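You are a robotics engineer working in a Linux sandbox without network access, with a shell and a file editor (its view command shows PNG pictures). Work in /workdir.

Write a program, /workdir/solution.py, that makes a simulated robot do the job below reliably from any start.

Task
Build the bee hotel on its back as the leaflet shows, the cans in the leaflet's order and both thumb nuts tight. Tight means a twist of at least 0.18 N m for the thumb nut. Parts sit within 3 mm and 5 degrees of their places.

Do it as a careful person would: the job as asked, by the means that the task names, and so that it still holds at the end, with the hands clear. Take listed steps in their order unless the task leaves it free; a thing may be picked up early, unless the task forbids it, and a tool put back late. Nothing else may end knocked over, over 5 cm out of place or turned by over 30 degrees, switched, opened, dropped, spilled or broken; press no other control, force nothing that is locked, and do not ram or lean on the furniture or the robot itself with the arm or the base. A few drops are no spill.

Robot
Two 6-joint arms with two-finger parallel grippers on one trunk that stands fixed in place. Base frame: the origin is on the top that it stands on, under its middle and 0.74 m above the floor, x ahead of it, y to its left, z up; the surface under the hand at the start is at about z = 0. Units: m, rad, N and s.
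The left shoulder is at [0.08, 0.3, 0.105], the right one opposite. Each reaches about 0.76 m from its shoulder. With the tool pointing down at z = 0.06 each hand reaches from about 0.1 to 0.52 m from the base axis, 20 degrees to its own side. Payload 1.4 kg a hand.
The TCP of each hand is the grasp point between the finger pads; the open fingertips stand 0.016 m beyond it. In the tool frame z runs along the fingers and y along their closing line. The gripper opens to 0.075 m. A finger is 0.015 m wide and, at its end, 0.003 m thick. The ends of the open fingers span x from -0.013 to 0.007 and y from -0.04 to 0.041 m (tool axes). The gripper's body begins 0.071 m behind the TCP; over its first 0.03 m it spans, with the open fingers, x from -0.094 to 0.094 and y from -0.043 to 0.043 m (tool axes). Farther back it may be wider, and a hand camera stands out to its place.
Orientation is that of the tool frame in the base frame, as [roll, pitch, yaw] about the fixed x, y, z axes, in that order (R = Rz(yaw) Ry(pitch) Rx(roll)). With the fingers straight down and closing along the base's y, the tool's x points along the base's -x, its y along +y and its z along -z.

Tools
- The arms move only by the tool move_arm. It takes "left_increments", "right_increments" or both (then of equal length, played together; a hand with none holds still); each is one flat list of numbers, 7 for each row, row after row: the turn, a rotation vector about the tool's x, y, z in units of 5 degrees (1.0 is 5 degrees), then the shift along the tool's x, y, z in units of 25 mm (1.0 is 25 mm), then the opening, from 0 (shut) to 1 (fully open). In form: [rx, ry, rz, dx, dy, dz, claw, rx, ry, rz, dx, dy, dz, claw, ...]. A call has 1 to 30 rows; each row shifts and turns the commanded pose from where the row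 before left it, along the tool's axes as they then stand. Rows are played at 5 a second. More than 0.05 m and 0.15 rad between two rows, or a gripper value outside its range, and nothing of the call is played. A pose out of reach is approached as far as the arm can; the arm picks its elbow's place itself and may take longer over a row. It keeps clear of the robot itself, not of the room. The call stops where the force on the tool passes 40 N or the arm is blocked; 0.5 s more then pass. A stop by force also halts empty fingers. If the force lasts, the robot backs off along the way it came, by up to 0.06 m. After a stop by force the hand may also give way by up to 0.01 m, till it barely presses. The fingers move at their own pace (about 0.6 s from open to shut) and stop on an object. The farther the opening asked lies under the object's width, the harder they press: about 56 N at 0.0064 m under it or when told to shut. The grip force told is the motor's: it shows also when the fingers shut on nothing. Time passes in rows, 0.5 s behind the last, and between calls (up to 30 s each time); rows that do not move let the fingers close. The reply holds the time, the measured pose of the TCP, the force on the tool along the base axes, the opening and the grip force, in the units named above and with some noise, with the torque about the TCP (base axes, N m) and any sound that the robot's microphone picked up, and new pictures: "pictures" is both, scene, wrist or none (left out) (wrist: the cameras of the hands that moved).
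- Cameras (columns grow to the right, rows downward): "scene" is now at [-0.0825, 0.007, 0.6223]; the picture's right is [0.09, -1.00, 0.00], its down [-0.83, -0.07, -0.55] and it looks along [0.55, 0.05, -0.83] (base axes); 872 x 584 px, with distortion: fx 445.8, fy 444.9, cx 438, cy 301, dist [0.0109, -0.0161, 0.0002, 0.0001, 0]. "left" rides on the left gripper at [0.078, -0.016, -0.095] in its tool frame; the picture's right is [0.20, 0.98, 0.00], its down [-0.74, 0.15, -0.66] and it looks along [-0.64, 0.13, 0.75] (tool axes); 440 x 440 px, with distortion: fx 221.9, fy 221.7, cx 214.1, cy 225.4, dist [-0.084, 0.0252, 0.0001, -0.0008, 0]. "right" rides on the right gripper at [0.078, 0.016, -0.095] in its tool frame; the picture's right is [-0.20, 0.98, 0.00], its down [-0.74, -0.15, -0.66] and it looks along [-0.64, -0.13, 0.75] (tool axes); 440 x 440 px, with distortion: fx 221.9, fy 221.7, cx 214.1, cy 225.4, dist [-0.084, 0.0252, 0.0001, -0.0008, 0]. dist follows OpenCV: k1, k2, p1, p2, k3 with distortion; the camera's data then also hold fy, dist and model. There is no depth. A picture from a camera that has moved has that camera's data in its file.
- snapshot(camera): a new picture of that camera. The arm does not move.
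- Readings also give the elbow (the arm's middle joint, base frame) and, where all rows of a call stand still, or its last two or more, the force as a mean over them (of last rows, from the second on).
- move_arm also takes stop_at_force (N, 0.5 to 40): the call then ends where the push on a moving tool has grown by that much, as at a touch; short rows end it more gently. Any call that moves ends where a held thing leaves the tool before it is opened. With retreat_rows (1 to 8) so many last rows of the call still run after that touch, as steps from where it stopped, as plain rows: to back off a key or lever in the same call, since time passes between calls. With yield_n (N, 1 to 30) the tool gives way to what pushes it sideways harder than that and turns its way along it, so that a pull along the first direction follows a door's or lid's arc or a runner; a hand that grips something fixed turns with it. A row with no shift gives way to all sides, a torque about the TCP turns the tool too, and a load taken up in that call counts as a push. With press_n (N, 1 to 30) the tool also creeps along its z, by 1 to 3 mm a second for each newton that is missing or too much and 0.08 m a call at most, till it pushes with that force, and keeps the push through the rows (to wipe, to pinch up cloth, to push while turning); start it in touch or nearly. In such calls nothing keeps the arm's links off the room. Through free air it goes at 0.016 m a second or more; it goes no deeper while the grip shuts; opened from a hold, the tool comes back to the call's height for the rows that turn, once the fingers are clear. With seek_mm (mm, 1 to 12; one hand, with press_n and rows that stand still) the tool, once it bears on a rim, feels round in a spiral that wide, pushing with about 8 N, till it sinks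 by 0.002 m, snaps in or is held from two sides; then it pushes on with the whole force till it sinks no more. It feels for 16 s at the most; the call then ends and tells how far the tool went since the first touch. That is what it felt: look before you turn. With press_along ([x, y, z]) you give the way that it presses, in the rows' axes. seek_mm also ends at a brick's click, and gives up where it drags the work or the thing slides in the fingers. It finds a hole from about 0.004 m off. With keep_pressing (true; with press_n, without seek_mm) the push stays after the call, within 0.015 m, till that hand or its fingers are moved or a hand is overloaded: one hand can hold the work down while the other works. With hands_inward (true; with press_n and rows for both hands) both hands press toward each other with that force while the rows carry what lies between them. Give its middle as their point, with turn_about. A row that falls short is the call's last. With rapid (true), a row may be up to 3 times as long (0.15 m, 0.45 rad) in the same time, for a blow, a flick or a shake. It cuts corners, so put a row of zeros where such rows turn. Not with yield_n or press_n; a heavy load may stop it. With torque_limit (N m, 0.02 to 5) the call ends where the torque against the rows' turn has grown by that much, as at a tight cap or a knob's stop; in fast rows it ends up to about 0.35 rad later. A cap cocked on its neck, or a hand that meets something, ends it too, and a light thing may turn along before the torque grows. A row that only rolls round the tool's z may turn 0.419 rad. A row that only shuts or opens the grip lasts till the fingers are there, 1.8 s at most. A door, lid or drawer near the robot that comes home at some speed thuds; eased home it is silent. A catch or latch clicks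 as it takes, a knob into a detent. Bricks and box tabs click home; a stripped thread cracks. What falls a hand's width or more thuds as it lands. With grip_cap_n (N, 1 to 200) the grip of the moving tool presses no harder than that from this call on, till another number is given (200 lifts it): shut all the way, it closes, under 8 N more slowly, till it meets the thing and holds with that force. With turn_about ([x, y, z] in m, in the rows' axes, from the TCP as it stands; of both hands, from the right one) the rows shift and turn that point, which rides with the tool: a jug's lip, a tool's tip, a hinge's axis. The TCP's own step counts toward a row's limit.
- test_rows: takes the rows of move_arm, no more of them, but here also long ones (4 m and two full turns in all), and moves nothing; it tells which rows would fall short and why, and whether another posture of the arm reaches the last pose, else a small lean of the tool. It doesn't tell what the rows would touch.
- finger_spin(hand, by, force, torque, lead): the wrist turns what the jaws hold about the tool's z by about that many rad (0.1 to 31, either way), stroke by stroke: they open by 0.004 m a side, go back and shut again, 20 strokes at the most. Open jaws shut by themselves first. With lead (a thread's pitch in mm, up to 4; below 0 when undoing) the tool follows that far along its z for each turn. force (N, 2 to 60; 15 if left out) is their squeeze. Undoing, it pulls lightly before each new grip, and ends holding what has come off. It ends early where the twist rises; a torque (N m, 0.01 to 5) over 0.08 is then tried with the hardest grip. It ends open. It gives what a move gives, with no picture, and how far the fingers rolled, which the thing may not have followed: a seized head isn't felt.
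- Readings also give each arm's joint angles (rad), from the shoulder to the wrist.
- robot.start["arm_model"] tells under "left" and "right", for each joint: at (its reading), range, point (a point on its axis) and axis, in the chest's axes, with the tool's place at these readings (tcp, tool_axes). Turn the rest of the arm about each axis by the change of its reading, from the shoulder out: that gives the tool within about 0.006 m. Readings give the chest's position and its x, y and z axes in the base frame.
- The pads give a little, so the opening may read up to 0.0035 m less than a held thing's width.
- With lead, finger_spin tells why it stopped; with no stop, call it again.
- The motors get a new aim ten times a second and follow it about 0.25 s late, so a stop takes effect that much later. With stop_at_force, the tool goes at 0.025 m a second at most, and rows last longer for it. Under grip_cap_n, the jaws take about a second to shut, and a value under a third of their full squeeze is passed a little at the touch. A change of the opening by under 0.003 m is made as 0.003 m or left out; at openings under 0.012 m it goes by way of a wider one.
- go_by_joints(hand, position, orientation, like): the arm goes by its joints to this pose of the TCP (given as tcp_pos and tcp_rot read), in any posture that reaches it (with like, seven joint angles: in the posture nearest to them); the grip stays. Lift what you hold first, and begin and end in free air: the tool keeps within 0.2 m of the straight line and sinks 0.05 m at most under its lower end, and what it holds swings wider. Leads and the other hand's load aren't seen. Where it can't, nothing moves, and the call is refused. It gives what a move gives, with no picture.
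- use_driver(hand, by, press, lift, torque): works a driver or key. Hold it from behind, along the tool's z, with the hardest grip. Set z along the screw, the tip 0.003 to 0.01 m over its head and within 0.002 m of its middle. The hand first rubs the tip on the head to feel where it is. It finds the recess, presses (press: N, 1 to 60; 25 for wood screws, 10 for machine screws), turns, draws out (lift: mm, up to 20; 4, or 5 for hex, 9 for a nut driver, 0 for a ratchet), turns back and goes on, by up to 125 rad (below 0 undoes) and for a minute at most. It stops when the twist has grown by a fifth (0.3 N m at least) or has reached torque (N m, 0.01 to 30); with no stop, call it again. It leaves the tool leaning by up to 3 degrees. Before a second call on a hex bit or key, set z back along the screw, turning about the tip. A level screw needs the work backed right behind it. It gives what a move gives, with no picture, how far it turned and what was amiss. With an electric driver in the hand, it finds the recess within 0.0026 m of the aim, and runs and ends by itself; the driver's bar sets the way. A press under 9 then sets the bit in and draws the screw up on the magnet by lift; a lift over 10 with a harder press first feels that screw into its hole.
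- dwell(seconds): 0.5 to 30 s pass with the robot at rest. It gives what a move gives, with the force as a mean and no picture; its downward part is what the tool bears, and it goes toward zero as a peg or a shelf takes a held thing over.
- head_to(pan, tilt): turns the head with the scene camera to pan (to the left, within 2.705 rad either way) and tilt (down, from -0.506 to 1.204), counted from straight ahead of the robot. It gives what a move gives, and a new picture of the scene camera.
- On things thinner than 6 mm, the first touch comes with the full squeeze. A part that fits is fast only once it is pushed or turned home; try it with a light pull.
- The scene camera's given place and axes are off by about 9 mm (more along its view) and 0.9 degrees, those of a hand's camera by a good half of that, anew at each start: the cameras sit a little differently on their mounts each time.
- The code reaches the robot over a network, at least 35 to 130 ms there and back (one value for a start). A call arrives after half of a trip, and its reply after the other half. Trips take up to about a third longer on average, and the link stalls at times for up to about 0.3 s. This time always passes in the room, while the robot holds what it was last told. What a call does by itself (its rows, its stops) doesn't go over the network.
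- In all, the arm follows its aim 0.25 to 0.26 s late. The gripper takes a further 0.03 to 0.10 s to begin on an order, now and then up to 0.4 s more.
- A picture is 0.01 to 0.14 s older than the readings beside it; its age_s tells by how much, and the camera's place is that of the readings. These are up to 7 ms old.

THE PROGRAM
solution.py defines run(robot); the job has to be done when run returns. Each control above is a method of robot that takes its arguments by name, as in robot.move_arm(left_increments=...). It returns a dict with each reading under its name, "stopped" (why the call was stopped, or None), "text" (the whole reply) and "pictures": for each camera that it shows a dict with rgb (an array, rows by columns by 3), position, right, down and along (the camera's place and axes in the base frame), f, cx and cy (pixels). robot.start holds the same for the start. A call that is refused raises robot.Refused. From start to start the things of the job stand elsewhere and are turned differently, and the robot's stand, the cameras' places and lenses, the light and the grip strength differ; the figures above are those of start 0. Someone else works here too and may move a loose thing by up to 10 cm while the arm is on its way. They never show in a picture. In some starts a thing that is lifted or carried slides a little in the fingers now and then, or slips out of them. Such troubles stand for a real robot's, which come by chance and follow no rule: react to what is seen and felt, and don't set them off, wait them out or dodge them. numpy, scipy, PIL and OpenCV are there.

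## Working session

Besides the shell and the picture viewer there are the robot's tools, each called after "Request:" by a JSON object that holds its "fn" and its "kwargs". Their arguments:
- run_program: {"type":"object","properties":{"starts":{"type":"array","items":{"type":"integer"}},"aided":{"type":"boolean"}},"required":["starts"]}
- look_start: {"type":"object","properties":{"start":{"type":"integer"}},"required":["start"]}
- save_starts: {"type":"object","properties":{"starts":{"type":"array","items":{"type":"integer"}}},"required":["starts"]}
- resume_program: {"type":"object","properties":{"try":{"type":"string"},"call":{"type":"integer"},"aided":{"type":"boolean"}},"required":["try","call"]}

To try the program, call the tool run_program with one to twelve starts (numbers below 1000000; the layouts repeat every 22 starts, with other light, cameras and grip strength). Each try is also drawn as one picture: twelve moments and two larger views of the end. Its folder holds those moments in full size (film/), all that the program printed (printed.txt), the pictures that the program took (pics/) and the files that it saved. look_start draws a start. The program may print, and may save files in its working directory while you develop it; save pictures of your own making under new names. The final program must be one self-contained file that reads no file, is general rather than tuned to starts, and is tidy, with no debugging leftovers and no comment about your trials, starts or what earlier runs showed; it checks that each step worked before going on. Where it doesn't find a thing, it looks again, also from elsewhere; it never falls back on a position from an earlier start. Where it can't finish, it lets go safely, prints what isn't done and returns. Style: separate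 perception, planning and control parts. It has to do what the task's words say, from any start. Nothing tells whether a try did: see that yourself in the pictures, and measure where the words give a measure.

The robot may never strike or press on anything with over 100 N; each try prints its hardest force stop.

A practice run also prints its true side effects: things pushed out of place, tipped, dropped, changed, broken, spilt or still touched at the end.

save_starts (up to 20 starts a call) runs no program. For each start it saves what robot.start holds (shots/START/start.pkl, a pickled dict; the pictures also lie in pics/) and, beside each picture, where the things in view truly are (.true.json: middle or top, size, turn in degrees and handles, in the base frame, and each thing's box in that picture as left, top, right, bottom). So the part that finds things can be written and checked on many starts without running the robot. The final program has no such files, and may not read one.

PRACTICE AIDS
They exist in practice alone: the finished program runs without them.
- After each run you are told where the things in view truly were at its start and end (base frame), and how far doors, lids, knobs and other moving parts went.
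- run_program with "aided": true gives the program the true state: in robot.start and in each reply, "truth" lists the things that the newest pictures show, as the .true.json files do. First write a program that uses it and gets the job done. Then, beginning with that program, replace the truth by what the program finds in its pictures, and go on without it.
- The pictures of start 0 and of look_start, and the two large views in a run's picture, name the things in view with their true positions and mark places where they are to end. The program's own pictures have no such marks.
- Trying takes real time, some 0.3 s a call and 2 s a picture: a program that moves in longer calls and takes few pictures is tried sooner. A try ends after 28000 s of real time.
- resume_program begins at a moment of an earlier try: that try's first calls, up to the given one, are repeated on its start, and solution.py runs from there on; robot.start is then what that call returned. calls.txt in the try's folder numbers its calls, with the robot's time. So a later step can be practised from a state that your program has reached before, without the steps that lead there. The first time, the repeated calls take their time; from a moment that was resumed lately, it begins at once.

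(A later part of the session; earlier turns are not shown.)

```bash
cd /workdir; cat src/k_job.py; cat src/f_world.py
```

```text
# ======================================================================================
# The job
# ======================================================================================

class Job:
    PATIENCE = 16           # attempts in a row that may bring the work no further
    CAN_TOLERANCE = 2.1     # mm, which leaves room for the error of the estimate

    def __init__(self, robot):
        self.hands = Hands(robot)
        self.world, self.link, self.planner = self.hands.world, self.hands.link, self.hands.planner
        self.first_views = self.world.take(robot.start)
        self.colours, self.steps, self.move, self.least_merit = None, [], None, 0.05

    def study(self, view, merit):
        """Refines the known things from a view, and adds the ones that it shows for the first time."""
        world = self.world
        if view.camera != "scene":
            world.see_fingers(view)
        world.see_all(view)
        world.discover(view, merit)
        if world.one(LEAFLET) and not self.colours:
            self.colours = world.can_order(view)

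    def look_round(self):
        """Goes over the table with the hands' cameras for as long as something is missing."""
        for reach, headings in ((370, (0, 30, 60)), (250, (-40, 10, 55, 95)), (150, (-70, 0, 70))):
            for hand, side in zip(HANDS, (1, -1)):
                for heading in np.array(headings) * side * DEG:
                    point = self.world.tools[hand].linkage.base + (reach * math.cos(heading), reach * math.sin(heading), 40)
                    if self.world.missing() and self.hands.visit(hand, point):
                        self.study(self.link.picture(hand), self.least_merit)
                        self.study(self.link.picture("scene"), 0.0)
        if self.world.missing():
            self.least_merit = max(self.least_merit - 0.1, -0.15)

    def look_over(self):
        """Studies the table with the head camera, the arms out of its way."""
        for hand in HANDS:
            self.hands.park(hand)
        for pan, merit in ((0.45, 0.1), (-0.45, 0.1), (0.15, 0.0)):
            self.study(self.link.turn_head(pan, 1.0), merit)

    def read_leaflet(self):
        """If no view so far has shown the order of the cans, looks at the leaflet's drawings from close by."""
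        leaflet = self.world.one(LEAFLET)
        for drawing, hand, roll in itertools.product(CAN_DRAWINGS, HANDS, (0.0, 0.9, -0.9)):
            if leaflet and not self.colours and self.hands.visit(hand, apply(leaflet.pose(), on_leaflet(drawing[::2])), roll):
                self.study(self.link.picture(hand), 0.05)
                self.study(self.link.picture("scene"), 0.0)

    def survey(self):
        """Finds the things, reads the leaflet, and learns from the frame how the cameras and joints are off."""
        world = self.world
        for hand in HANDS:
            world.see_fingers(self.first_views[hand])
        world.discover(self.first_views["scene"], 0.15)
        self.look_over()
        if not world.one(FRAME):
            self.look_round()
        for hand, roll in itertools.product(HANDS[::-1], (0.0, -0.9, 0.9)):
            if world.one(FRAME) and self.hands.visit(hand, apply(world.one(FRAME).pose(), (-20, 0, 40)), roll):
                self.study(self.link.picture(hand), 0.05)
        self.look_round()
        self.read_leaflet()
        note("survey", self.colours, [kind.name for kind in world.missing()])  #dev

    def lay_out_steps(self):
        """The leaflet's steps: each kind of part with its seats."""
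        frame, block, roof = (self.world.one(kind) for kind in (FRAME, BLOCK, ROOF))
        if not (frame and block and roof and self.colours):
            raise Stuck("the frame, the cane block, the roof or the leaflet's order of the cans is not to be seen")

        def in_frame(x, y, floor=FLOOR, rim=WALL):
            return Seat(frame, level_pose(x, y, floor), rim - floor)

        self.steps = [
            (DIVIDER, [in_frame(x, 0) for x in SLOTS]),
            (BLOCK, [in_frame(*BLOCK_SPOT)]),
            (CANE, [Seat(block, level_pose(*hole, BLOCK.height - BLOCK_HOLE_DEPTH), BLOCK_HOLE_DEPTH) for hole in BLOCK_HOLES]),
            *((CANS[colour], [in_frame(*spot)]) for colour, spot in zip(self.colours, CAN_SPOTS)),
            (CORK, [in_frame(*hole, POCKET, SHELF) for hole in CORK_HOLES]),
            (LOG, [in_frame(*LOG_HOLE, POCKET, SHELF)]),
            (ROOF, [in_frame(STUDS[0][0], 0, WALL, STUD_TOP)]),
            (NUT, [Seat(roof, level_pose(0, y, ROOF_THICKNESS + THREAD), THREAD_MOUTH) for _, y in STUDS])]

    def loose(self, kind):
        return [part for part in self.world.all_of(kind) if not part.fitted]

    def examine(self, part):
        """Looks from several sides at the place where a part has gone or seems to be. Only these views can tell."""
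        searches = []
        for hand, roll in itertools.product(HANDS, (-0.9, 0.9)):
            if self.hands.visit(hand, (*part.pose()[:2, 3], 70), roll):
                view = self.link.picture(hand)
                self.world.see_all(view)
                searches.append(self.world.search_in(view, [part], ahead=2))
        for hand in HANDS:
            self.hands.park(hand)
        searches.append(self.world.search_in(self.link.picture("scene"), [part], ahead=2))
        self.world.trace([search for search in searches if search], part)

    def search_by(self, way):
        """Searches the table in some way, and examines each lost part that seems to turn up."""
        gone = {part: part.pose() for part in self.world.lost}
        way()
        for part, pose in gone.items():
            if part in self.world.things:
                self.examine(part)
            if part in self.world.lost:
                part.local = pose

    def search(self):
        """Looks for what is missing: from afar, where it has gone, and all over the table."""
        self.search_by(self.look_over)
        for part in list(self.world.lost):
            self.examine(part)
        self.search_by(self.look_round)
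        if self.world.missing():
            self.world.mirages.clear()

    def draw_out(self, part):
        """Rakes a loose part that is hard to grip to a freer place, if it can, and finds it there."""
        if not part.parent and (plan := self.planner.rake_for(part)):
            self.hands.rake(part, *plan)
            self.examine(part)
            raise Setback(f"the {part.kind.name} had to be drawn out first")

    def fetch(self, kind, seats):
        """Picks up a part for one of the seats."""
        note("checkpoint", self)  #dev
        self.move = None
        self.hands.glance()
        if self.world.lost or not self.loose(kind):
            self.search()
        if self.world.lost or not self.loose(kind):
            raise Setback(f"a {(self.world.lost[0].kind.upright if self.world.lost else kind).name} is not to be found")
        parts = [part for part in self.loose(kind) if part.kind.righted][:1] or self.loose(kind)
        move = self.planner.next_move(parts, seats)
        if move.cost > self.planner.DEAR:
            self.draw_out(move.part)
        if move.cost == np.inf:
            raise Setback(f"no hand can bring the {kind.name} to its place")
        self.move = move
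        note("plan", move.part.kind.name, move.hand, move.cost, "direct" if move.seat.owner else "relay")  #dev
        self.hands.pick(move.hand, move.part, move.grip)
        if move.part.kind.righted and move.seat.owner:
            self.world.count_as_righted(move.part)
            move.seat = self.planner.stop_for(move.hand, move.seat)

    def bring(self, kind, seats):
        """Takes a part to its seat, or to a stop on the table if it needs another grip for that."""
        if not self.hands.holder():
            self.fetch(kind, seats)
        move, seat = self.move, self.move.seat
        failures = sum(failed is move for failed in self.planner.failed)
        if failures > 1 or self.planner.turn_at(Room(self.world), move.hand, seat)[1] == np.inf:
            seat = self.planner.stop_for(move.hand, seat if seat.owner else seats[0])
        (Threading if kind.twist and seat.owner else Placing)(self.hands, move.hand, seat).run()

    def check_cans(self, seats):
        """The cans may shift as they are let go, or as the next one goes in: those that stand off count as loose again."""
        cans = [seat.part for seat in seats]
        for can in cans:
            self.world.belief.loosen(can.span, spread(0.01, (2, 2, 0.01)))
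        middle = cans[1].top()
        options = itertools.product(HANDS if middle[1] > 0 else HANDS[::-1], (0.7, -0.7))
        for hand in itertools.islice((hand for hand, roll in options if self.hands.visit(hand, middle, roll, steep=True)), 2):
            self.hands.look(hand, [seats[0].owner, *cans])
        note("cans", *[seat.offset() for seat in seats])  #dev
        for seat in seats:
            if seat.offset() > self.CAN_TOLERANCE and seat.tries < 3:
                seat.part.fitted, seat.tries = False, seat.tries + 1

    def seats(self):
        return [seat for _, seats in self.steps for seat in seats]

    def advance(self):
        """Does the next thing that the leaflet asks for."""
        for kind, seats in self.steps:
            if empty := [seat for seat in seats if not seat.part]:
                self.bring(kind, empty)
                cans = [seats[0] for other, seats in self.steps if other.roomy]
                if kind.roomy and all(seat.part for seat in cans):
                    self.check_cans(cans)
                return
        note("checkpoint", self)  #dev
        self.move, seat = None, next(seat for seat in self.steps[-1][1] if not seat.tight)
        seat.tries += 1
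        Screwing(self.hands, seat, (180 if seat.tries < 2 else 90 if seat.tries < 4 else 60) * DEG).run()

    def recover(self):
        """Gets the hands clear after a setback."""
        for hand, arm in self.hands.arms.items():
            if arm.tool.pose()[2, 3] < 125:
                self.hands.rise(hand, 35)
            if not arm.tool.held and arm.opening < 1:
                arm.set_fingers(40)

    def build(self):
        """Works till all is done, or till too many attempts in a row have brought it no further."""
        furthest, attempts = 0, 0
        while self.left_to_do():
            done = sum(bool(seat.part) + seat.tight for seat in self.seats())
            furthest, attempts = (done, 1) if done > furthest else (furthest, attempts + 1)
            if attempts > self.PATIENCE:
                raise Stuck("the work does not get on")
            try:
                self.advance()
            except Setback as setback:
                note("SETBACK", str(setback))  #dev
                print(f"Trying again: {setback}.")
                self.planner.failed += [self.move] if self.move else []
                self.recover()
            for seat in self.seats():
                if seat.part and not seat.part.fitted:
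                    seat.part, seat.turns = None, 0.0

    def withdraw(self):
        """Puts down what a hand still holds, and parks both arms."""
        hand = self.hands.holder()
        for attempt in range(4):
            try:
                self.recover()
                if self.hands.holder() and attempt < 2:
                    Placing(self.hands, hand, self.planner.stop_for(hand, self.move.seat)).run()
                if self.hands.holder():
                    self.hands.lay_down(hand)
                for each in HANDS:
                    self.hands.park(each)
                return
            except (Setback, Stuck) as trouble:
                print(f"While withdrawing: {trouble}.")

    def left_to_do(self):
        if not self.steps:
            return ["everything"]
        unplaced = [(kind, sum(not seat.part for seat in seats)) for kind, seats in self.steps]
        loose_nuts = sum(not seat.tight for seat in self.steps[-1][1])
        return ([f"{count} x {kind.name} to place" for kind, count in unplaced if count]
                + [f"{loose_nuts} x thumb nut to tighten"] * bool(loose_nuts))


def run(robot):
    job = Job(robot)
    try:
        job.survey()
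        job.lay_out_steps()
        job.build()
    except (Stuck, Setback, robot.Refused) as trouble:
        print(f"Stopping: {trouble}.")
    job.withdraw()
    left = job.left_to_do()
    print(f"Not done: {', '.join(left)}." if left else "The bee hotel is built, and both thumb nuts are tight.")


# ======================================================================================
# Perception: one Kalman filter holds where every thing, camera and hand truly is
# ======================================================================================

def spread(turns, shifts):
    """The covariance of a twist from its deviations, in degrees and mm."""
    return np.diag(np.r_[np.broadcast_to(turns, 3) * DEG, np.broadcast_to(shifts, 3)] ** 2)


class Belief:
    """The joint covariance of all estimates, each of which owns a slice of it."""

    def __init__(self):
        self.covariance = np.zeros((0, 0))
        self.owners = []

    def enrol(self, owner, covariance):
        span = slice(len(self.covariance), len(self.covariance) + len(covariance))
        self.covariance = np.pad(self.covariance, (0, len(covariance)))
        self.covariance[span, span] = covariance
        self.owners.append(owner)
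        return span

    def reset(self, span, covariance):
        self.covariance[span], self.covariance[:, span] = 0, 0
        self.covariance[span, span] = covariance

    def loosen(self, span, covariance):
        self.covariance[span, span] += covariance

    def fade(self, span, kept, deviations):
        """Keeps only a share of what is known about some estimates."""
        self.covariance[span] *= kept[:, None]
        self.covariance[:, span] *= kept
        self.loosen(span, np.diag((1 - kept ** 2) * deviations ** 2))

    def relative(self, origin, node):
        """The pose of node in origin's axes, and its twist for a change of each estimate."""
        if origin is None:
            return node.placed()
        (start, start_slopes), (end, end_slopes) = origin.placed(), node.placed()
        pose = inverse(start) @ end
        return pose, end_slopes - adjoint(inverse(pose)) @ start_slopes

    def doubt(self, slopes):
        return slopes @ self.covariance @ slopes.T

    def fuse(self, slopes, floor, information, pull):
        """Takes in a measurement of a twist, in information form; floor is its own further scatter."""
        link = self.covariance @ slopes.T
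        gain = link @ np.linalg.inv(np.eye(len(floor)) + information @ (slopes @ link + floor))
        change = gain @ pull
        self.covariance -= gain @ information @ link.T
        self.covariance = (self.covariance + self.covariance.T) / 2
        for owner in self.owners:
            owner.correct(change[owner.span])


class Node:
    """Something with an estimated pose in its parent's axes; no parent means the base frame."""

    def __init__(self, belief, parent, local, covariance):
        self.belief, self.parent, self.local = belief, parent, local
        self.span = belief.enrol(self, covariance)

    def correct(self, twist):
        self.local = twisted(self.local, twist)

    def pose(self):
        return self.parent.pose() @ self.local if self.parent else self.local

    def placed(self):
        """The pose in the base frame, and its twist for a change of each estimate."""
        pose, slopes = self.local, np.zeros((6, len(self.belief.covariance)))
        if self.parent:
            above, slopes = self.parent.placed()
            pose, slopes = above @ pose, adjoint(inverse(pose)) @ slopes
        slopes[:, self.span] += np.eye(6)
        return pose, slopes

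    def put(self, parent, local, covariance):
        """Starts the estimate afresh."""
        self.parent, self.local = parent, local
        self.belief.reset(self.span, covariance)

    def reframe(self, axes):
        """Keeps the estimate, but gives it for other axes, which ride with the old ones."""
        self.local, slopes, covariance = self.local @ axes, adjoint(inverse(axes)), self.belief.covariance
        covariance[self.span] = slopes @ covariance[self.span]
        covariance[:, self.span] = covariance[:, self.span] @ slopes.T

    def attach(self, parent):
        """Keeps the estimate, but lets it ride with another parent."""
        self.local, slopes = self.belief.relative(parent, self)
        self.parent, covariance = parent, self.belief.covariance
        covariance[self.span] = slopes @ covariance
        covariance[:, self.span] = covariance @ slopes.T


class Tool:
    """Where a hand truly is: its reading, plus the joints' offsets, sag and backlash."""

    MASSES = np.array([1.3, 1.0, 0.45, 0.4, 0.7])                       # kg, from the upper arm to the gripper
    SAG = np.array([0, 0.055, 0.03, 0.26, 0.45, 0]) * DEG               # per N m
    PLAY = np.array([0, 0, 0, 0.16, 0.05, 0]) * DEG                     # towards the load
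    BACKLASH = np.array([0.15, 0.055, 0.03, 0.05, 0.12, 0.04]) * DEG    # against the last motion
    DRIFT = np.array([0.06, 0.08, 0.08, 0.12, 0.1, 0.1]) * DEG          # changes slowly with the posture
    SLACK = np.array([0.04, 0.03, 0.03, 0.045, 0.045, 0.04]) * DEG      # new with each move
    JOLT = np.diag(np.r_[np.zeros(18), 0.1, 0.15, 0.15, 0.5, 0.3, 0.1, np.zeros(6)] * DEG) ** 2    # a rare jump in the drift

    def __init__(self, belief, linkage, root):
        self.belief, self.linkage, self.root = belief, linkage, root
        self.values = np.r_[np.zeros(6), self.SAG, self.PLAY, np.zeros(12)]
        offsets = np.array([0.8, 0.8, 0.8, 1.7, 1.5, 2.5]) * DEG
        self.span = belief.enrol(self, np.diag(np.r_[offsets, self.SAG * 0.4, self.PLAY * 0.6, self.DRIFT, self.SLACK] ** 2))
        self.reading, self.lag, self.opening = linkage.home, np.zeros(6), FULL_OPENING
        self.held, self.gap, self.known = None, 0.0, None

    def correct(self, change):
        self.values, self.known = self.values + change, None

    def follow(self, read_pose, opening):
        """Takes in a new reading."""
        reading = self.linkage.solve(read_pose)[0]
        step = reading - self.reading
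        kept = np.repeat(np.exp(-np.abs(step).max() / np.array([0.6, 0.004])), 6)
        self.values[-12:] *= kept
        self.belief.fade(slice(self.span.stop - 12, self.span.stop), kept, np.r_[self.DRIFT, self.SLACK])
        self.lag = np.clip(self.lag - step, -self.BACKLASH, self.BACKLASH)
        self.reading, self.opening, self.known = reading, opening, None

    def torques(self, joints, links=1.0):
        """What the weights of the links and of the load do to each joint, in N m."""
        tool, (pivots, axes) = self.linkage.forward(joints), self.linkage.hinges(joints)
        on_tool = np.array([(-30, 0, -90, 1), (0, 0, 25, 1)]) @ np.swapaxes(tool[..., :3, :], -1, -2)
        centres = np.concatenate([(pivots[..., 1:3, :] + pivots[..., 2:4, :]) / 2, pivots[..., 4:, :], on_tool], -2)
        masses = np.r_[links * self.MASSES, self.load()] * np.triu(np.ones((6, 6)), -1)
        arms = masses @ centres - masses.sum(1)[:, None] * pivots
        return (np.cross(arms, -0.00981 * UP) * axes).sum(-1)

    def load(self):
        return self.held.kind.mass if self.held else 0.0

    def features(self, joints):
        torques = self.torques(joints)
        ones = np.ones_like(torques)
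        return np.stack([ones, torques, np.tanh(torques / 0.05), ones, ones], -2)

    def error(self, joints):
        """What the joints truly stand beyond their readings."""
        return (self.features(joints) * self.values.reshape(5, 6)).sum(-2) + self.lag

    def joints(self):
        return self.reading + self.error(self.reading)

    def joints_for(self, poses):
        """The true joints for each true pose of the tool, and how far their readings stay within range."""
        joints, margin = self.linkage.solve(inverse(self.root.pose()) @ poses)
        readings = joints - self.error(joints)
        spare = np.minimum(readings - self.linkage.low, self.linkage.high - readings).min(-1)
        return joints, np.where(margin > -1, spare, -1)

    def pose_at(self, joints):
        return self.root.pose() @ self.linkage.forward(joints)

    def pose(self):
        return self.placed()[0]

    def placed(self):
        if self.known is None:
            joints = self.joints()
            own = self.linkage.jacobian(joints) @ np.hstack([np.diag(row) for row in self.features(self.reading)])
            self.known = self.linkage.forward(joints), own
        (local, own), (above, slopes) = self.known, self.root.placed()
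        slopes = adjoint(inverse(local)) @ slopes
        slopes[:, self.span] += own
        return above @ local, slopes
```

```bash
cd /workdir; cat src/c_linkage.py; grep -n "FIXTURES\|BODY_ZONES\|guard_points" src/*; sed -n '/^FIXTURES/,/^$/p' src/b_things.py; cat tmp/o9.py; cat mkres.py
```

```text
# ======================================================================================
# The arms' kinematics
# ======================================================================================

JOINTS = [0, 1, 3, 4, 5, 6]     # the readings hold a seventh joint that this arm lacks
LEAST_ELBOW = 0.6               # a straighter arm does not come to rest


class Linkage:
    """One arm as the motors read it: a turning base, three joints in a plane, wrist yaw and roll."""

    def __init__(self, start, hand):
        model, chest = start["arm_model"][hand], np.array(start["chest position"]) * 1000
        self.home = np.array(model["at"])[JOINTS]
        self.low, self.high = np.array(model["range"])[JOINTS].T
        self.low[2] = max(self.low[2], LEAST_ELBOW)
        self.pivots = np.array(model["point"])[JOINTS] * 1000 + chest
        self.axes = unit(np.array(model["axis"], float)[JOINTS])
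        self.skews = np.array([skew(axis) for axis in self.axes])
        self.tool = pose_of(Rotation.from_matrix(np.array(model["tool_axes"]).T).as_matrix(),
                            np.array(model["tcp"]) * 1000 + chest)
        self.base = self.pivots[0] * [1, 1, 0]
        wrist = self.pivots[5] + self.axes[5] * (self.axes[5] @ (self.pivots[4] - self.pivots[5]))
        self.wrist = apply(inverse(self.tool), wrist)
        outward = unit((wrist - self.base) * [1, 1, 0])
        shoulder, elbow, knuckle, wrist = ((point - self.base) @ (outward + 1j * UP)
                                           for point in (*self.pivots[1:4], wrist))
        self.shoulder, self.upper, self.fore = shoulder, abs(elbow - shoulder), abs(knuckle - elbow)
        self.knuckle = (knuckle - wrist) * np.exp(-1j * np.angle(1j * self.tool[:3, 2] @ (outward + 1j * UP)))
        self.signs = np.sign([self.axes[0] @ UP, -1, -1, -1, self.axes[4] @ outward, self.axes[5] @ self.tool[:3, 2]])
        self.home_bends = self.bends(self.tool)[0]

    def frames(self, joints):
        """How far each of the six links is displaced from its home pose; joints may be stacked."""
        angles = (np.asarray(joints, float) - self.home)[..., None, None]
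        rotations = np.eye(3) + np.sin(angles) * self.skews + (1 - np.cos(angles)) * (self.skews @ self.skews)
        frames = np.zeros(rotations.shape[:-2] + (4, 4))
        frames[..., :3, :3], frames[..., 3, 3] = rotations, 1
        frames[..., :3, 3] = self.pivots - (rotations @ self.pivots[..., None])[..., 0]
        for link in range(1, 6):
            frames[..., link, :, :] = frames[..., link - 1, :, :] @ frames[..., link, :, :]
        return frames

    def forward(self, joints):
        return self.frames(joints)[..., 5, :, :] @ self.tool

    def hinges(self, joints):
        """A point on each joint's axis, and that axis."""
        frames = self.frames(joints)
        return ((frames[..., :3, :3] @ self.pivots[..., None])[..., 0] + frames[..., :3, 3],
                (frames[..., :3, :3] @ self.axes[..., None])[..., 0])

    def jacobian(self, joints):
        """The tool's twist for a turn of each joint."""
        tool, (pivots, axes) = self.forward(joints), self.hinges(joints)
        return np.hstack([axes @ tool[:3, :3], np.cross(axes, tool[:3, 3] - pivots) @ tool[:3, :3]]).T

    def bends(self, tools):
        """The six angles that put the tool at each pose, and whether the arm is long enough."""
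        wrist = tools[..., :3, :3] @ self.wrist + tools[..., :3, 3] - self.base
        heading = np.arctan2(wrist[..., 1], wrist[..., 0])
        outward = unit(wrist * [1, 1, 0])
        plane, fingers = outward + 1j * UP, tools[..., :3, 2]
        pitch = np.angle(1j * (fingers * plane).sum(-1))
        yaw = np.arcsin(np.clip((fingers * np.cross(UP, outward)).sum(-1), -1, 1))
        ahead = np.cos(pitch)[..., None] * outward + np.sin(pitch)[..., None] * UP
        roll = np.arctan2((tools[..., :3, 1] * ahead).sum(-1), -(tools[..., :3, 0] * ahead).sum(-1))
        span = (wrist * plane).sum(-1) + self.knuckle * np.exp(1j * pitch) - self.shoulder
        cosine = (self.upper ** 2 + np.abs(span) ** 2 - self.fore ** 2) / (2 * self.upper * np.abs(span))
        upper = np.angle(span) + np.arccos(np.clip(cosine, -1, 1))
        fore = np.angle(span - self.upper * np.exp(1j * upper))
        return np.stack([heading, upper, fore - upper, pitch - fore, yaw, roll], -1), np.abs(cosine) < 1

    def solve(self, tools):
        """Joints for each pose of the tool, and by how much they stay within their ranges."""
        bends, long_enough = self.bends(tools)
        joints = self.home + self.signs * (bends - self.home_bends)
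        return joints, np.where(long_enough, np.minimum(joints - self.low, self.high - joints).min(-1), -1.0)
src/b_things.py:238:FIXTURES = [Solid.prism(circle(56, 12), 0, 45),
src/b_things.py:242:BODY_ZONES = [((44, 0, 0), (-172, 0, 500), 39), ((0, 0, 28), (0, 0, 30), 71),      # capsules that the robot keeps its hands out of
src/b_things.py:265:def guard_points(hand, opening):
src/g_scene.py:108:        return ([(solid, np.eye(4)) for solid in FIXTURES]
src/g_scene.py:114:        blockers = [(solid, to_camera, 3) for solid in FIXTURES]
src/g_scene.py:308:        others = [(solid, np.eye(4)) for solid in FIXTURES[:2]]
src/h_plan.py:166:        points = guard_points(hand, opening) @ tools[:, :3, :3].transpose(0, 2, 1) + tools[:, None, :3, 3]
src/h_plan.py:167:        zones = [*BODY_ZONES, (pivots[:, None, 1], pivots[:, None, 2], 63),
src/h_plan.py:170:        gaps += [distance_to_segment(pivots[:, 3:], start, end).min(1) - radius - 45 for start, end, radius in BODY_ZONES]
FIXTURES = [Solid.prism(circle(56, 12), 0, 45),
            Solid(np.vstack([at_height(circle(32, 12), 45), at_height(circle(32, 12, (-125, 0)), 400)])),
            *(Solid.prism(rectangle(24, 96, y - 102, y + 102), 0, 6) for y in (-300, 300)),
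            *(Solid.prism(circle(50, 12, (60, y)), 0, 140) for y in (-300, 300))]
BODY_ZONES = [((44, 0, 0), (-172, 0, 500), 39), ((0, 0, 28), (0, 0, 30), 71),      # capsules that the robot keeps its hands out of
              *(((61, y, 0), (61, y, 139), 60) for y in (-300, 300)),
              *(((65, y - 80, 41), (65, y + 80, 41), 51) for y in (-300, 300))]

exec(open('/workdir/offroute.py').read().split("for run in")[0])
m.note=lambda *a: print(*[devrun.ps(x) if isinstance(x,np.ndarray) and x.shape==(4,4) else np.round(x,1) if not isinstance(x,str) else x for x in a])
run=sys.argv[1]; cps=sorted(glob.glob('/workdir/runs/%s/cp/*.pkl'%run),key=lambda f:int(os.path.basename(f)[:-4]))
old=devrun.restore(cps[-1]); w=old.world; patch(w); P=m.Planner(w); part=[p for p in w.all_of(m.NUT) if not p.fitted][0]
t=time.time(); mv=P.next_move([part],[s for s in old.steps[-1][1] if not s.part]); print(mv and (mv.hand,mv.cost,bool(mv.seat.owner),180-np.degrees(m.lean_of(mv.grip)),mv.grip[:3,3]),time.time()-t)
t=time.time(); r=P.rake_for(part); print(r and r[0],time.time()-t, devrun.ps(part.pose()))
import resource; print(resource.getrusage(0).ru_maxrss//1000,"MB")
"python3 mkres.py RUN CALL [python code run before build]: writes a solution.py that resumes a checkpoint"
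import sys
open('/workdir/solution.py','w').write('''import sys; sys.path.insert(0,'/workdir')
import devrun, traceback, numpy as np
def run(robot):
    m=devrun.load(); L=devrun.L
    try:
        job=devrun.resume(robot,%r,%s); w=job.world; job.__dict__.setdefault('least_merit',-0.05); job.planner.failed=[]
        %s
        try: job.build()
        except m.Stuck as e: print('stuck',L.calls,e)
        job.withdraw(); print(job.left_to_do())
    except Exception: print(traceback.format_exc(-3,False)[-700:])
    devrun.finish()
'''%(sys.argv[1],sys.argv[2],sys.argv[3] if len(sys.argv)>3 else 'pass'))
```

```bash
cd /workdir; cat src/g_scene.py
```

```text
# ======================================================================================
# Perception: the things on the table, kept up to date from every picture
# ======================================================================================

TABLE_AREA = (-20, 650, -750, 850)
PICTURE_FLOOR = spread(0.06, 0.15)


def read_pose(reply, hand):
    rotation = Rotation.from_euler("xyz", reply[f"{hand}_tcp_rot"]).as_matrix()
    return pose_of(rotation, np.array(reply[f"{hand}_tcp_pos"]) * 1000)


class Thing(Node):
    def __init__(self, belief, kind, parent, local, covariance):
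        super().__init__(belief, parent, local, covariance)
        self.kind, self.fitted, self.has_fallen, self.propped = kind, False, False, False

    def top(self):
        return apply(self.pose(), self.kind.height * UP)

    def faces(self, point):
        """Whether the end that belongs at the top is the one nearer to a point."""
        return bool(apply(inverse(self.pose() @ self.kind.standing), point)[2] > self.kind.upright.height / 2)

    def at_pinch(self, covariance):
        """A held thing's covariance, from one that is given at the fingertips in the tool's axes."""
        slopes = adjoint(inverse(self.local) @ pose_of(None, 10 * UP))
        return slopes @ covariance @ slopes.T

    def leeway(self):
        """The covariance of a small, unnoticed move: in the fingers, in its seat or over the table."""
        if isinstance(self.parent, Tool):
            return self.at_pinch(spread((0.1, 3, 0.1), (1.5, 0.1, 2)))
        if self.parent:
            return spread((1.5, 1.5, 0.7 if self.kind.period else 0.01), (1, 1, 2.5))
        return spread(3, 4) if self.propped else spread((0.01, 0.01, 2 if self.kind.period else 0.01), (4, 4, 0.01))

    def lineage(self):
        """What stands on the table and carries this thing, what is between them, and the thing itself."""
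        return [*self.parent.lineage(), self] if isinstance(self.parent, Thing) else [self]


@dataclass
class Sighting:
    kind: Kind
    colour: float
    fit: Fit
    pose: np.ndarray    # in the base frame

    @property
    def merit(self):
        """By how much it passes the limits for its kind."""
        colour, edges = self.colour - self.kind.least[0], self.fit.score - self.kind.least[1]
        return min(colour + edges, 0.1 + 2 * min(colour, edges))


class World:
    """All that the robot believes about itself and the things."""

    def __init__(self, start):
        self.belief = belief = Belief()
        trunk = Node(belief, None, pose_of(turn([0, -1.1 * DEG, 0]), -2.7 * UP), spread((0.4, 0.7, 0.01), (0.05, 0.05, 3)))
        self.head = Node(belief, None, View("scene", start["pictures"]["scene"]).read_pose, spread(0.05, 0.3))
        self.head_angles = start["head pan, tilt"]
        self.cameras = {"scene": Node(belief, self.head, np.eye(4), spread(0.7, 7))}
        self.tools, self.links, self.tints = {}, {}, {}
        self.things, self.lost, self.mirages = [], [], []
        self.mounts = {hand: inverse(read_pose(start, hand)) @ View(hand, start["pictures"][hand]).read_pose for hand in HANDS}
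        for hand, mount in self.mounts.items():
            tool = Tool(belief, Linkage(start, hand), Node(belief, trunk, np.eye(4), spread(0.1, 3)))
            self.tools[hand], self.links[hand] = tool, arm_solids(tool.linkage)
            self.cameras[hand] = Node(belief, tool, mount, spread(0.4, 4.5))

    def take(self, reply):
        """Takes in the readings of a reply, and gives its pictures."""
        for hand, tool in self.tools.items():
            if f"{hand}_tcp_pos" in reply:
                tool.follow(read_pose(reply, hand), reply[f"{hand}_gripper_width"] * 1000)
        views = {camera: View(camera, picture) for camera, picture in (reply.get("pictures") or {}).items()}
        if "scene" in views and np.abs(views["scene"].read_pose - self.head.local)[:3, :3].max() > 0.02:
            self.head.put(None, views["scene"].read_pose, spread(0.08, 0.5))
        return views

    def is_at_rest(self, view):
        """Whether the camera that took a picture stands where its arm was last read."""
        if view.camera == "scene":
            return True
        tool = self.tools[view.camera]
        twist = twist_between(tool.linkage.forward(tool.reading) @ self.mounts[view.camera], view.read_pose)
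        return np.linalg.norm(twist[:3]) < 0.5 * DEG and np.linalg.norm(twist[3:]) < 2.5

    def all_of(self, kind):
        return [thing for thing in self.things if thing.kind.upright is kind]

    def one(self, kind):
        return next(iter(self.all_of(kind)), None)

    def missing(self):
        kinds = dict.fromkeys([*ON_THE_TABLE, *(part.kind.upright for part in self.lost)])
        return [kind for kind in kinds if len(self.all_of(kind)) < kind.count]

    def obstacles(self, without=()):
        """The solids that stand on the table, each with its pose."""
        standing = [thing for thing in self.things if thing not in without and not isinstance(thing.parent, Tool)]
        return ([(solid, np.eye(4)) for solid in FIXTURES]
                + [(solid, thing.pose()) for thing in standing for solid in thing.kind.shape.solids])

    def blockers(self, camera, without=()):
        """What may hide a thing from a camera: (solid, its pose in the camera's axes, margin)."""
        to_camera = inverse(self.cameras[camera].pose())
        blockers = [(solid, to_camera, 3) for solid in FIXTURES]
        for hand, tool in self.tools.items():
            gripper, pose = gripper_solids(round(tool.opening)), to_camera @ tool.pose()
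            if hand == camera:
                blockers += [(solid, pose, 1.2) for solid in gripper[:-1]]
            else:
                frames = to_camera @ tool.root.pose() @ tool.linkage.frames(tool.joints())
                blockers += [(solid, pose, 8) for solid in gripper]
                blockers += [(solid, frames[link], 8) for link, solid in self.links[hand]]
        for thing in self.things:
            if thing not in without:
                pose = to_camera @ thing.pose()
                blockers += [(solid, pose, -0.2) for solid in thing.kind.shape.solids]
        return blockers

    def fuse(self, origin, node, fit, floor=PICTURE_FLOOR):
        expected, slopes = self.belief.relative(origin, node)
        self.belief.fuse(slopes, floor, fit.information, fit.information @ twist_between(expected, fit.pose) + fit.pull)

    def constrain(self, origin, node, pose, covariance):
        """Takes in what is known without a picture about the pose of node in origin's axes."""
        information = np.linalg.inv(covariance)
        self.fuse(origin, node, Fit(pose, information, np.zeros(6), 1.0, 0.0, 0), np.zeros((6, 6)))

    def grasp(self, hand, part):
        """The fingers have shut on a part: it rides with the tool now, square between them."""
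        tool = self.tools[hand]
        part.attach(tool)
        tool.held, tool.gap, part.propped = part, part.kind.width, False
        self.belief.loosen(part.span, part.at_pinch(spread((1.2, 1.0, 2.0 if part.kind.period else 0.01), (0.6, 1.5, 0.4))))
        grip = inverse(part.local)
        across = unit(grip[:3, 1] * (1, 1, 0))
        x, y, heading = min(part.kind.holds, key=lambda hold: np.linalg.norm(hold[:2] - grip[:2, 3]))
        if part.kind.period:
            face = np.array([-math.sin(heading), math.cos(heading), 0])
            across = face * np.sign(face @ across)
        squared = turn(np.cross(grip[:3, 1], across)) @ grip[:3, :3]
        grip = pose_of(squared, grip[:3, 3] - across * (across @ (grip[:3, 3] - (x, y, 0))))
        slopes = adjoint(inverse(grip))
        information = slopes.T @ np.diag(1 / np.array([0.5 * DEG, 1e3, 0.3 * DEG if part.kind.period else 1e3, 1e3, 0.5, 1e3]) ** 2) @ slopes
        self.fuse(tool, part, Fit(inverse(grip), information, np.zeros(6), 1.0, 0.0, 0))

    def release(self, hand, owner):
        tool = self.tools[hand]
        part, tool.held = tool.held, None
        part.attach(owner)
        self.belief.loosen(part.span, spread((0.7, 0.7, 0.5 if part.kind.period else 0.01), (0.8, 0.8, 1.5)))

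    def lose(self, part):
        """A part has gone, nobody knows where."""
        self.things.remove(part)
        self.lost.append(part)
        part.fitted, part.has_fallen = False, True
        if isinstance(part.parent, Tool):
            part.parent.held = None
        else:
            self.mirages.append((part.kind, part.pose()[:3, 3]))
        part.attach(None)

    def count_as_righted(self, part):
        """From now on a fallen part that a hand holds is to be set down with a quarter turn towards standing."""
        options, fingers = part.kind.turns() @ part.kind.quarter, part.local[2, :3]
        part.reframe(options[np.argmin(options[:, :3, 2] @ fingers)])
        part.kind = part.kind.righted

    def sink(self, nut, depth):
        """A nut has been turned, and should have gone so far down its stud."""
        nut.local = shifted(nut.local, -depth * UP)
        self.belief.loosen(nut.span, spread(0.01, (0.01, 0.01, 0.05 + 0.25 * depth)))

    def settle(self, part, local=None):
        """A part stands flat in its seat, or else on the table."""
        if local is None:
            local = level_pose(*part.local[:2, 3], 0, yaw_of(part.local))
            self.constrain(None, part, local, spread((0.05, 0.05, 100), (100, 100, 0.15)))
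        else:
            self.constrain(part.parent, part, local,
                           spread((0.3, 0.3, 0.6 if part.kind.period else 100), (*[part.kind.lead_in / 2] * 2, 0.3)))

    def touch(self, part, owner, point, height):
        """A point of a held part has met something at this height in its owner's axes."""
        self.belief.loosen(part.span, 0.5 * part.leeway())
        pose, slopes = self.belief.relative(owner, part)
        slope = np.r_[np.cross(point, pose[2, :3]), pose[2, :3]] / 0.7
        miss = (height - apply(pose, point)[2]) / 0.7
        self.belief.fuse(slopes, np.zeros((6, 6)), np.outer(slope, slope), slope * miss)

    def see_fingers(self, view):
        """Learns from its fingers where a hand's camera sits."""
        camera, tool = self.cameras[view.camera], self.tools[view.camera]
        expected, slopes = self.belief.relative(camera, tool)
        floor = spread(0.15, 0.8)
        fit = best_fit(view, finger_shape(view.camera, tool.opening), expected, self.belief.doubt(slopes) + floor, [])
        note("fingers", view, fit)  #dev
        if fit and fit.score > 0.6 and fit.surprise < 30:
            self.fuse(camera, tool, fit, floor)

    def see(self, view, thing, leeways=()):
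        """Fits a thing near where it is believed, with more and more leeway if need be. None if it is out of sight."""
        camera, tool, shape = self.cameras[view.camera], self.tools.get(view.camera), thing.kind.shape
        expected, slopes = self.belief.relative(camera, thing)
        floor = PICTURE_FLOOR * (100 if thing.kind is LEAFLET else 1)
        prior, blockers = self.belief.doubt(slopes) + floor, self.blockers(view.camera, [thing])
        fit, granted = best_fit(view, shape, expected, prior, blockers), 0
        if fit is None:
            return None
        note(thing, view, fit, expected)  #dev
        least = min(0.85 * thing.kind.least[1], 0.47)
        mover = thing.lineage()[0] if thing.fitted and not thing.kind.roomy else thing
        jolt = slopes[:, tool.span] @ tool.JOLT @ slopes[:, tool.span].T if tool else 0
        slide = slopes[:, mover.span] @ mover.leeway() @ slopes[:, mover.span].T
        for leeway in leeways:
            if fit.count >= 30 and (fit.score < (least if thing.parent else 0.62) or fit.surprise > 20):
                looser = best_fit(view, shape, expected, prior + jolt + leeway ** 2 * slide, blockers, 30)
                note(thing, view, looser, expected, "loose", leeway)  #dev
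                gain = max(0.1, 1.4 / math.sqrt(fit.count)) if thing.parent or fit.score >= least else 0.1
                if looser and looser.score > max(least + 0.03, fit.score + (gain if fit.surprise < 25 else -0.01)):
                    fit, granted = looser, leeway
        if fit.score < least or fit.surprise > 40:
            return False if fit.count >= 30 else None
        if granted:
            self.belief.loosen(mover.span, granted ** 2 * mover.leeway())
            if tool and thing.parent is not tool:
                self.belief.loosen(tool.span, tool.JOLT)
        self.fuse(camera, thing, fit, floor)
        return not (tool and thing.has_fallen and not thing.parent and self.turn_round(view, thing))

    def turn_round(self, view, part):
        """Swaps the ends of a part on the table if the view shows it the other way round; gives whether it does."""
        forms = [part.kind.upright, *FALLEN.get(part.kind.upright, ())]
        if len(forms) < 3 or not part.kind.shape.rods or part.kind.upright is NUT or self.shows_top(view, part) in (None, part.faces(self.cameras[view.camera].pose()[:3, 3])):
            return False
        part.reframe(level_pose(0, 0, 0, math.pi))
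        part.kind = forms[2 - forms.index(part.kind)]
        return True

    def shows_top(self, view, part):
        """Whether the end of a round part that faces the camera has the holes of its top; None if that is unclear."""
        kind, camera = part.kind.upright, self.cameras[view.camera].pose()
        pose, height = inverse(camera) @ part.pose() @ part.kind.standing, kind.height * part.faces(camera[:3, 3])
        face = apply(pose, at_height([circle(share * kind.width / 2, 16) for share in (0.05, 0.15, 0.3, 0.45, 0.6)], height))
        facing = unit(inverse(pose)[:3, 3] - height * UP)[2] * (1 if height else -1)
        if facing < 0.3 or not (view.shows(face) & in_sight(face, self.blockers(view.camera, [part]))).all():
            return None
        contrast = np.ptp(np.percentile(sample(view.tints, view.project(face))[:, 0], (8, 70)))
        note("ends", part.kind.name, bool(height), facing, contrast)  #dev
        return True if contrast > 0.3 else False if contrast < 0.16 else None

    def see_all(self, view, closely=()):
        """Refines the things on the table, and some others; gives for each whether it is where it is believed."""
        eye, overview = self.cameras[view.camera].pose()[:3, 3], view.camera == "scene"
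        standing = [thing for thing in self.things if thing.parent is None
                    and (overview or thing in closely or np.linalg.norm(thing.top() - eye) < 420)]
        standing.sort(key=lambda thing: -thing.kind.shape.solids[0].radius * (thing.kind is not LEAFLET) - 999 * (thing.kind is FRAME))
        return {thing: self.see(view, thing, (1, 3) if thing in closely else (1,) if overview or thing.kind is FRAME else ())
                for thing in dict.fromkeys([*standing, *closely])}

    def whole_shape(self, kind, thing=None):
        """The shape with what stands in it: now, or at first if the thing is yet to be found."""
        if thing:
            riders = [(other.kind.shape, inverse(thing.pose()) @ other.pose()) for other in self.things if thing in other.lineage()[:-1]]
        else:
            riders = [(part.shape, pose_of(None, place)) for part, place in kind.contents]
        return kind.shape.with_contents(riders) if riders else kind.shape

    def search_in(self, view, without=(), **options):
        """A search by colours, if this or an earlier picture of its camera has shown the table's colour."""
        search = Search(view, self.cameras[view.camera].pose(), self.blockers(view.camera, without), **options)
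        if view.table_tint is None:
            tint = search.table_tint()
            view.table_tint = self.tints[view.camera] = self.tints.get(view.camera) if tint is None else np.float32(tint)
        return None if view.table_tint is None else search

    def sightings(self, view, kind, thing=None, area=TABLE_AREA):
        """Where a kind of thing seems to stand in a view, best first, leaving out places that are taken."""
        own = [other for other in self.things if thing in other.lineage()]
        search, shape, found = self.search_in(view, own), self.whole_shape(kind, thing), []
        if not search:
            return found
        camera, slopes = self.cameras[view.camera].placed()
        yaws = (-0.6, 0.6) if kind is LEAFLET else (0, kind.period)
        lateral = spread((0.3, 1, 3), (10, 10, 2)) if kind is LEAFLET else spread((0.3, 0.3, 3 if kind.period else 0.01), (4, 4, 0.5))
        for colour, pose in search.candidates(shape, np.eye(4), yaws, area, kind.count + 3):
            if colour > 0.7 * kind.least[0] and self.is_free(shape, pose, own):
                expected = inverse(camera) @ pose
                prior = lateral + self.belief.doubt(adjoint(inverse(expected)) @ slopes) * np.outer(*[[1, 1, 0, 0, 0, 1]] * 2)
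                fit = best_fit(view, shape, expected, prior, search.blockers)
                if fit:
                    found.append(Sighting(kind, colour, fit, camera @ fit.pose))
        note("sightings", view, kind, found)  #dev
        return sorted(found, key=lambda sighting: -sighting.merit)

    def clearance(self, points, without):
        """How far some points stay out of the things and the robot's post."""
        others = [(solid, np.eye(4)) for solid in FIXTURES[:2]]
        others += [(solid, thing.pose()) for thing in self.things if thing not in without and thing.kind is not LEAFLET
                   for solid in thing.kind.shape.solids]
        return min(solid.distance(apply(inverse(place), points)).min() for solid, place in others)

    def is_free(self, shape, pose, without=()):
        """Whether a shape has room on the table at this pose."""
        return self.clearance(at_height(apply(pose, shape.cores())[:, :2], 5), without) > 6

    def enter(self, kind, pose, thing=None):
        """Enters a new thing or a lost one, or the new place of a known one."""
        propped = lean_of(pose) > 5 * DEG or pose[2, 3] > 6
        doubt = spread(3, 4) if propped else spread((0.05, 0.05, 3 if kind.period else 0.01), (8, 8, 0.15))
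        pose = pose if propped else level_pose(*pose[:2, 3], 0, yaw_of(pose))
        thing = thing or next((part for part in self.lost if part.kind.upright is kind.upright), None)
        if thing in self.lost:
            self.lost.remove(thing)
            self.things.append(thing)
        if thing:
            thing.kind, thing.propped = kind, propped
            thing.put(None, pose, doubt)
        else:
            thing = Thing(self.belief, kind, None, pose, doubt)
            self.things += [thing] + [Thing(self.belief, part, thing, pose_of(None, place), spread(0.4, 0.4))
                                      for part, place in kind.contents]
        return thing

    def adopt(self, view, sighting, thing=None):
        """Enters a sighting on the table, and ties it to the camera that has made it."""
        kind = sighting.kind
        thing = self.enter(kind, level_pose(*sighting.pose[:2, 3], 0, yaw_of(sighting.pose)), thing)
        sheet = spread((0, 1, 0), (0, 0, 2)) * (kind is LEAFLET)
        self.belief.loosen(thing.span, spread((0, 0, 10 if kind.period else 0), (29, 29, 0)) + sheet)
        note("adopt", view, thing, sighting)  #dev
        self.fuse(self.cameras[view.camera], thing, sighting.fit, spread(0.5, 1.5))

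    def is_mirage(self, sighting):
        return any(kind is sighting.kind and np.linalg.norm(place - sighting.pose[:3, 3]) < 15 for kind, place in self.mirages)

    def discover(self, view, least_merit):
        """Adds the missing things that a view shows well enough."""
        for kind in self.missing():
            forms = [kind, *FALLEN[kind]] if any(part.kind.upright is kind for part in self.lost) else [kind]
            sightings = [sighting for form in forms for sighting in self.sightings(view, form)]
            for sighting in sorted(sightings, key=lambda sighting: -sighting.merit):
                if (sighting.merit > least_merit and len(self.all_of(kind)) < kind.count
                        and self.is_free(sighting.kind.shape, sighting.pose) and not self.is_mirage(sighting)):
                    self.adopt(view, sighting)

    def trace(self, searches, part):
        """Seeks a part in several views: where it is believed, in its holder, and round about, also on other things."""
        (x, y), relief, upright = part.pose()[:2, 3], Relief(self.obstacles([part])), part.kind.upright
        options = [(part.kind, part.pose())] + [(upright, holder.pose() @ pose_of(None, place)) for holder in self.things
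                                                for kind, place in holder.kind.contents if kind is upright]
        for kind in (upright, *FALLEN[upright]):
            tilts, area = (60 * DEG, 0 if kind.shape.rods else 50 * DEG), (x - 200, x + 200, y - 200, y + 200)
            options += [(kind, pose) for pose in propped_poses(searches, kind.shape, relief, tilts, area, 4)]
        found = []
        for kind, pose in options:
            fit, pose = joint_fit(searches, kind.shape, pose)
            if fit and lean_of(pose) < 50 * DEG and self.clearance(apply(pose, kind.shape.cores()), [part]) > 0:
                colour = np.mean([search.colour_scores(kind.shape, pose[None]) for search in searches])
                found.append(Sighting(kind, colour, fit, pose))
        found = sorted((sighting for sighting in found if not self.is_mirage(sighting)), key=lambda sighting: -sighting.merit)
        note("trace", searches, found, part)  #dev
        if found and found[0].merit > -0.05:
            self.enter(found[0].kind, found[0].pose, part)
        elif part in self.things:
            self.lose(part)

    def find_again(self, view, thing, reach):
        """Searches round the place where a thing has last been."""
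        x, y = thing.pose()[:2, 3]
        found = self.sightings(view, thing.kind, thing, (x - reach, x + reach, y - reach, y + reach))
        if found and found[0].merit > 0:
            self.adopt(view, found[0], thing)
        return bool(found and found[0].merit > 0)

    def can_order(self, view):
        """The cans' colours from left to right as the leaflet draws them, if this view shows that."""
        search = Search(view, self.cameras[view.camera].pose(), self.blockers(view.camera, [self.one(LEAFLET)]))
        for area in CAN_DRAWINGS:
            places = grid(*area, 1.0).reshape(-1, 2)
            pixels, visible = search.visible(apply(self.one(LEAFLET).pose(), on_leaflet(places)))
            red, green, blue = np.log(sample(view.image, pixels) + 6).T
            marks = {"red": red - np.maximum(green, blue), "yellow": np.minimum(red, green) - blue, "blue": blue - red}
            if visible.all():
                middles = {}
                for colour, mark in marks.items():
                    best = np.argsort(-mark)[:25]
                    middles[colour] = np.median(places[best, 0])
                order = sorted(middles, key=lambda colour: -middles[colour])
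                gaps = -np.diff([middles[colour] for colour in order])
                note("order", view, middles)  #dev
                if gaps.min() > 8 and gaps.max() < 22:
                    return order
        return None
```

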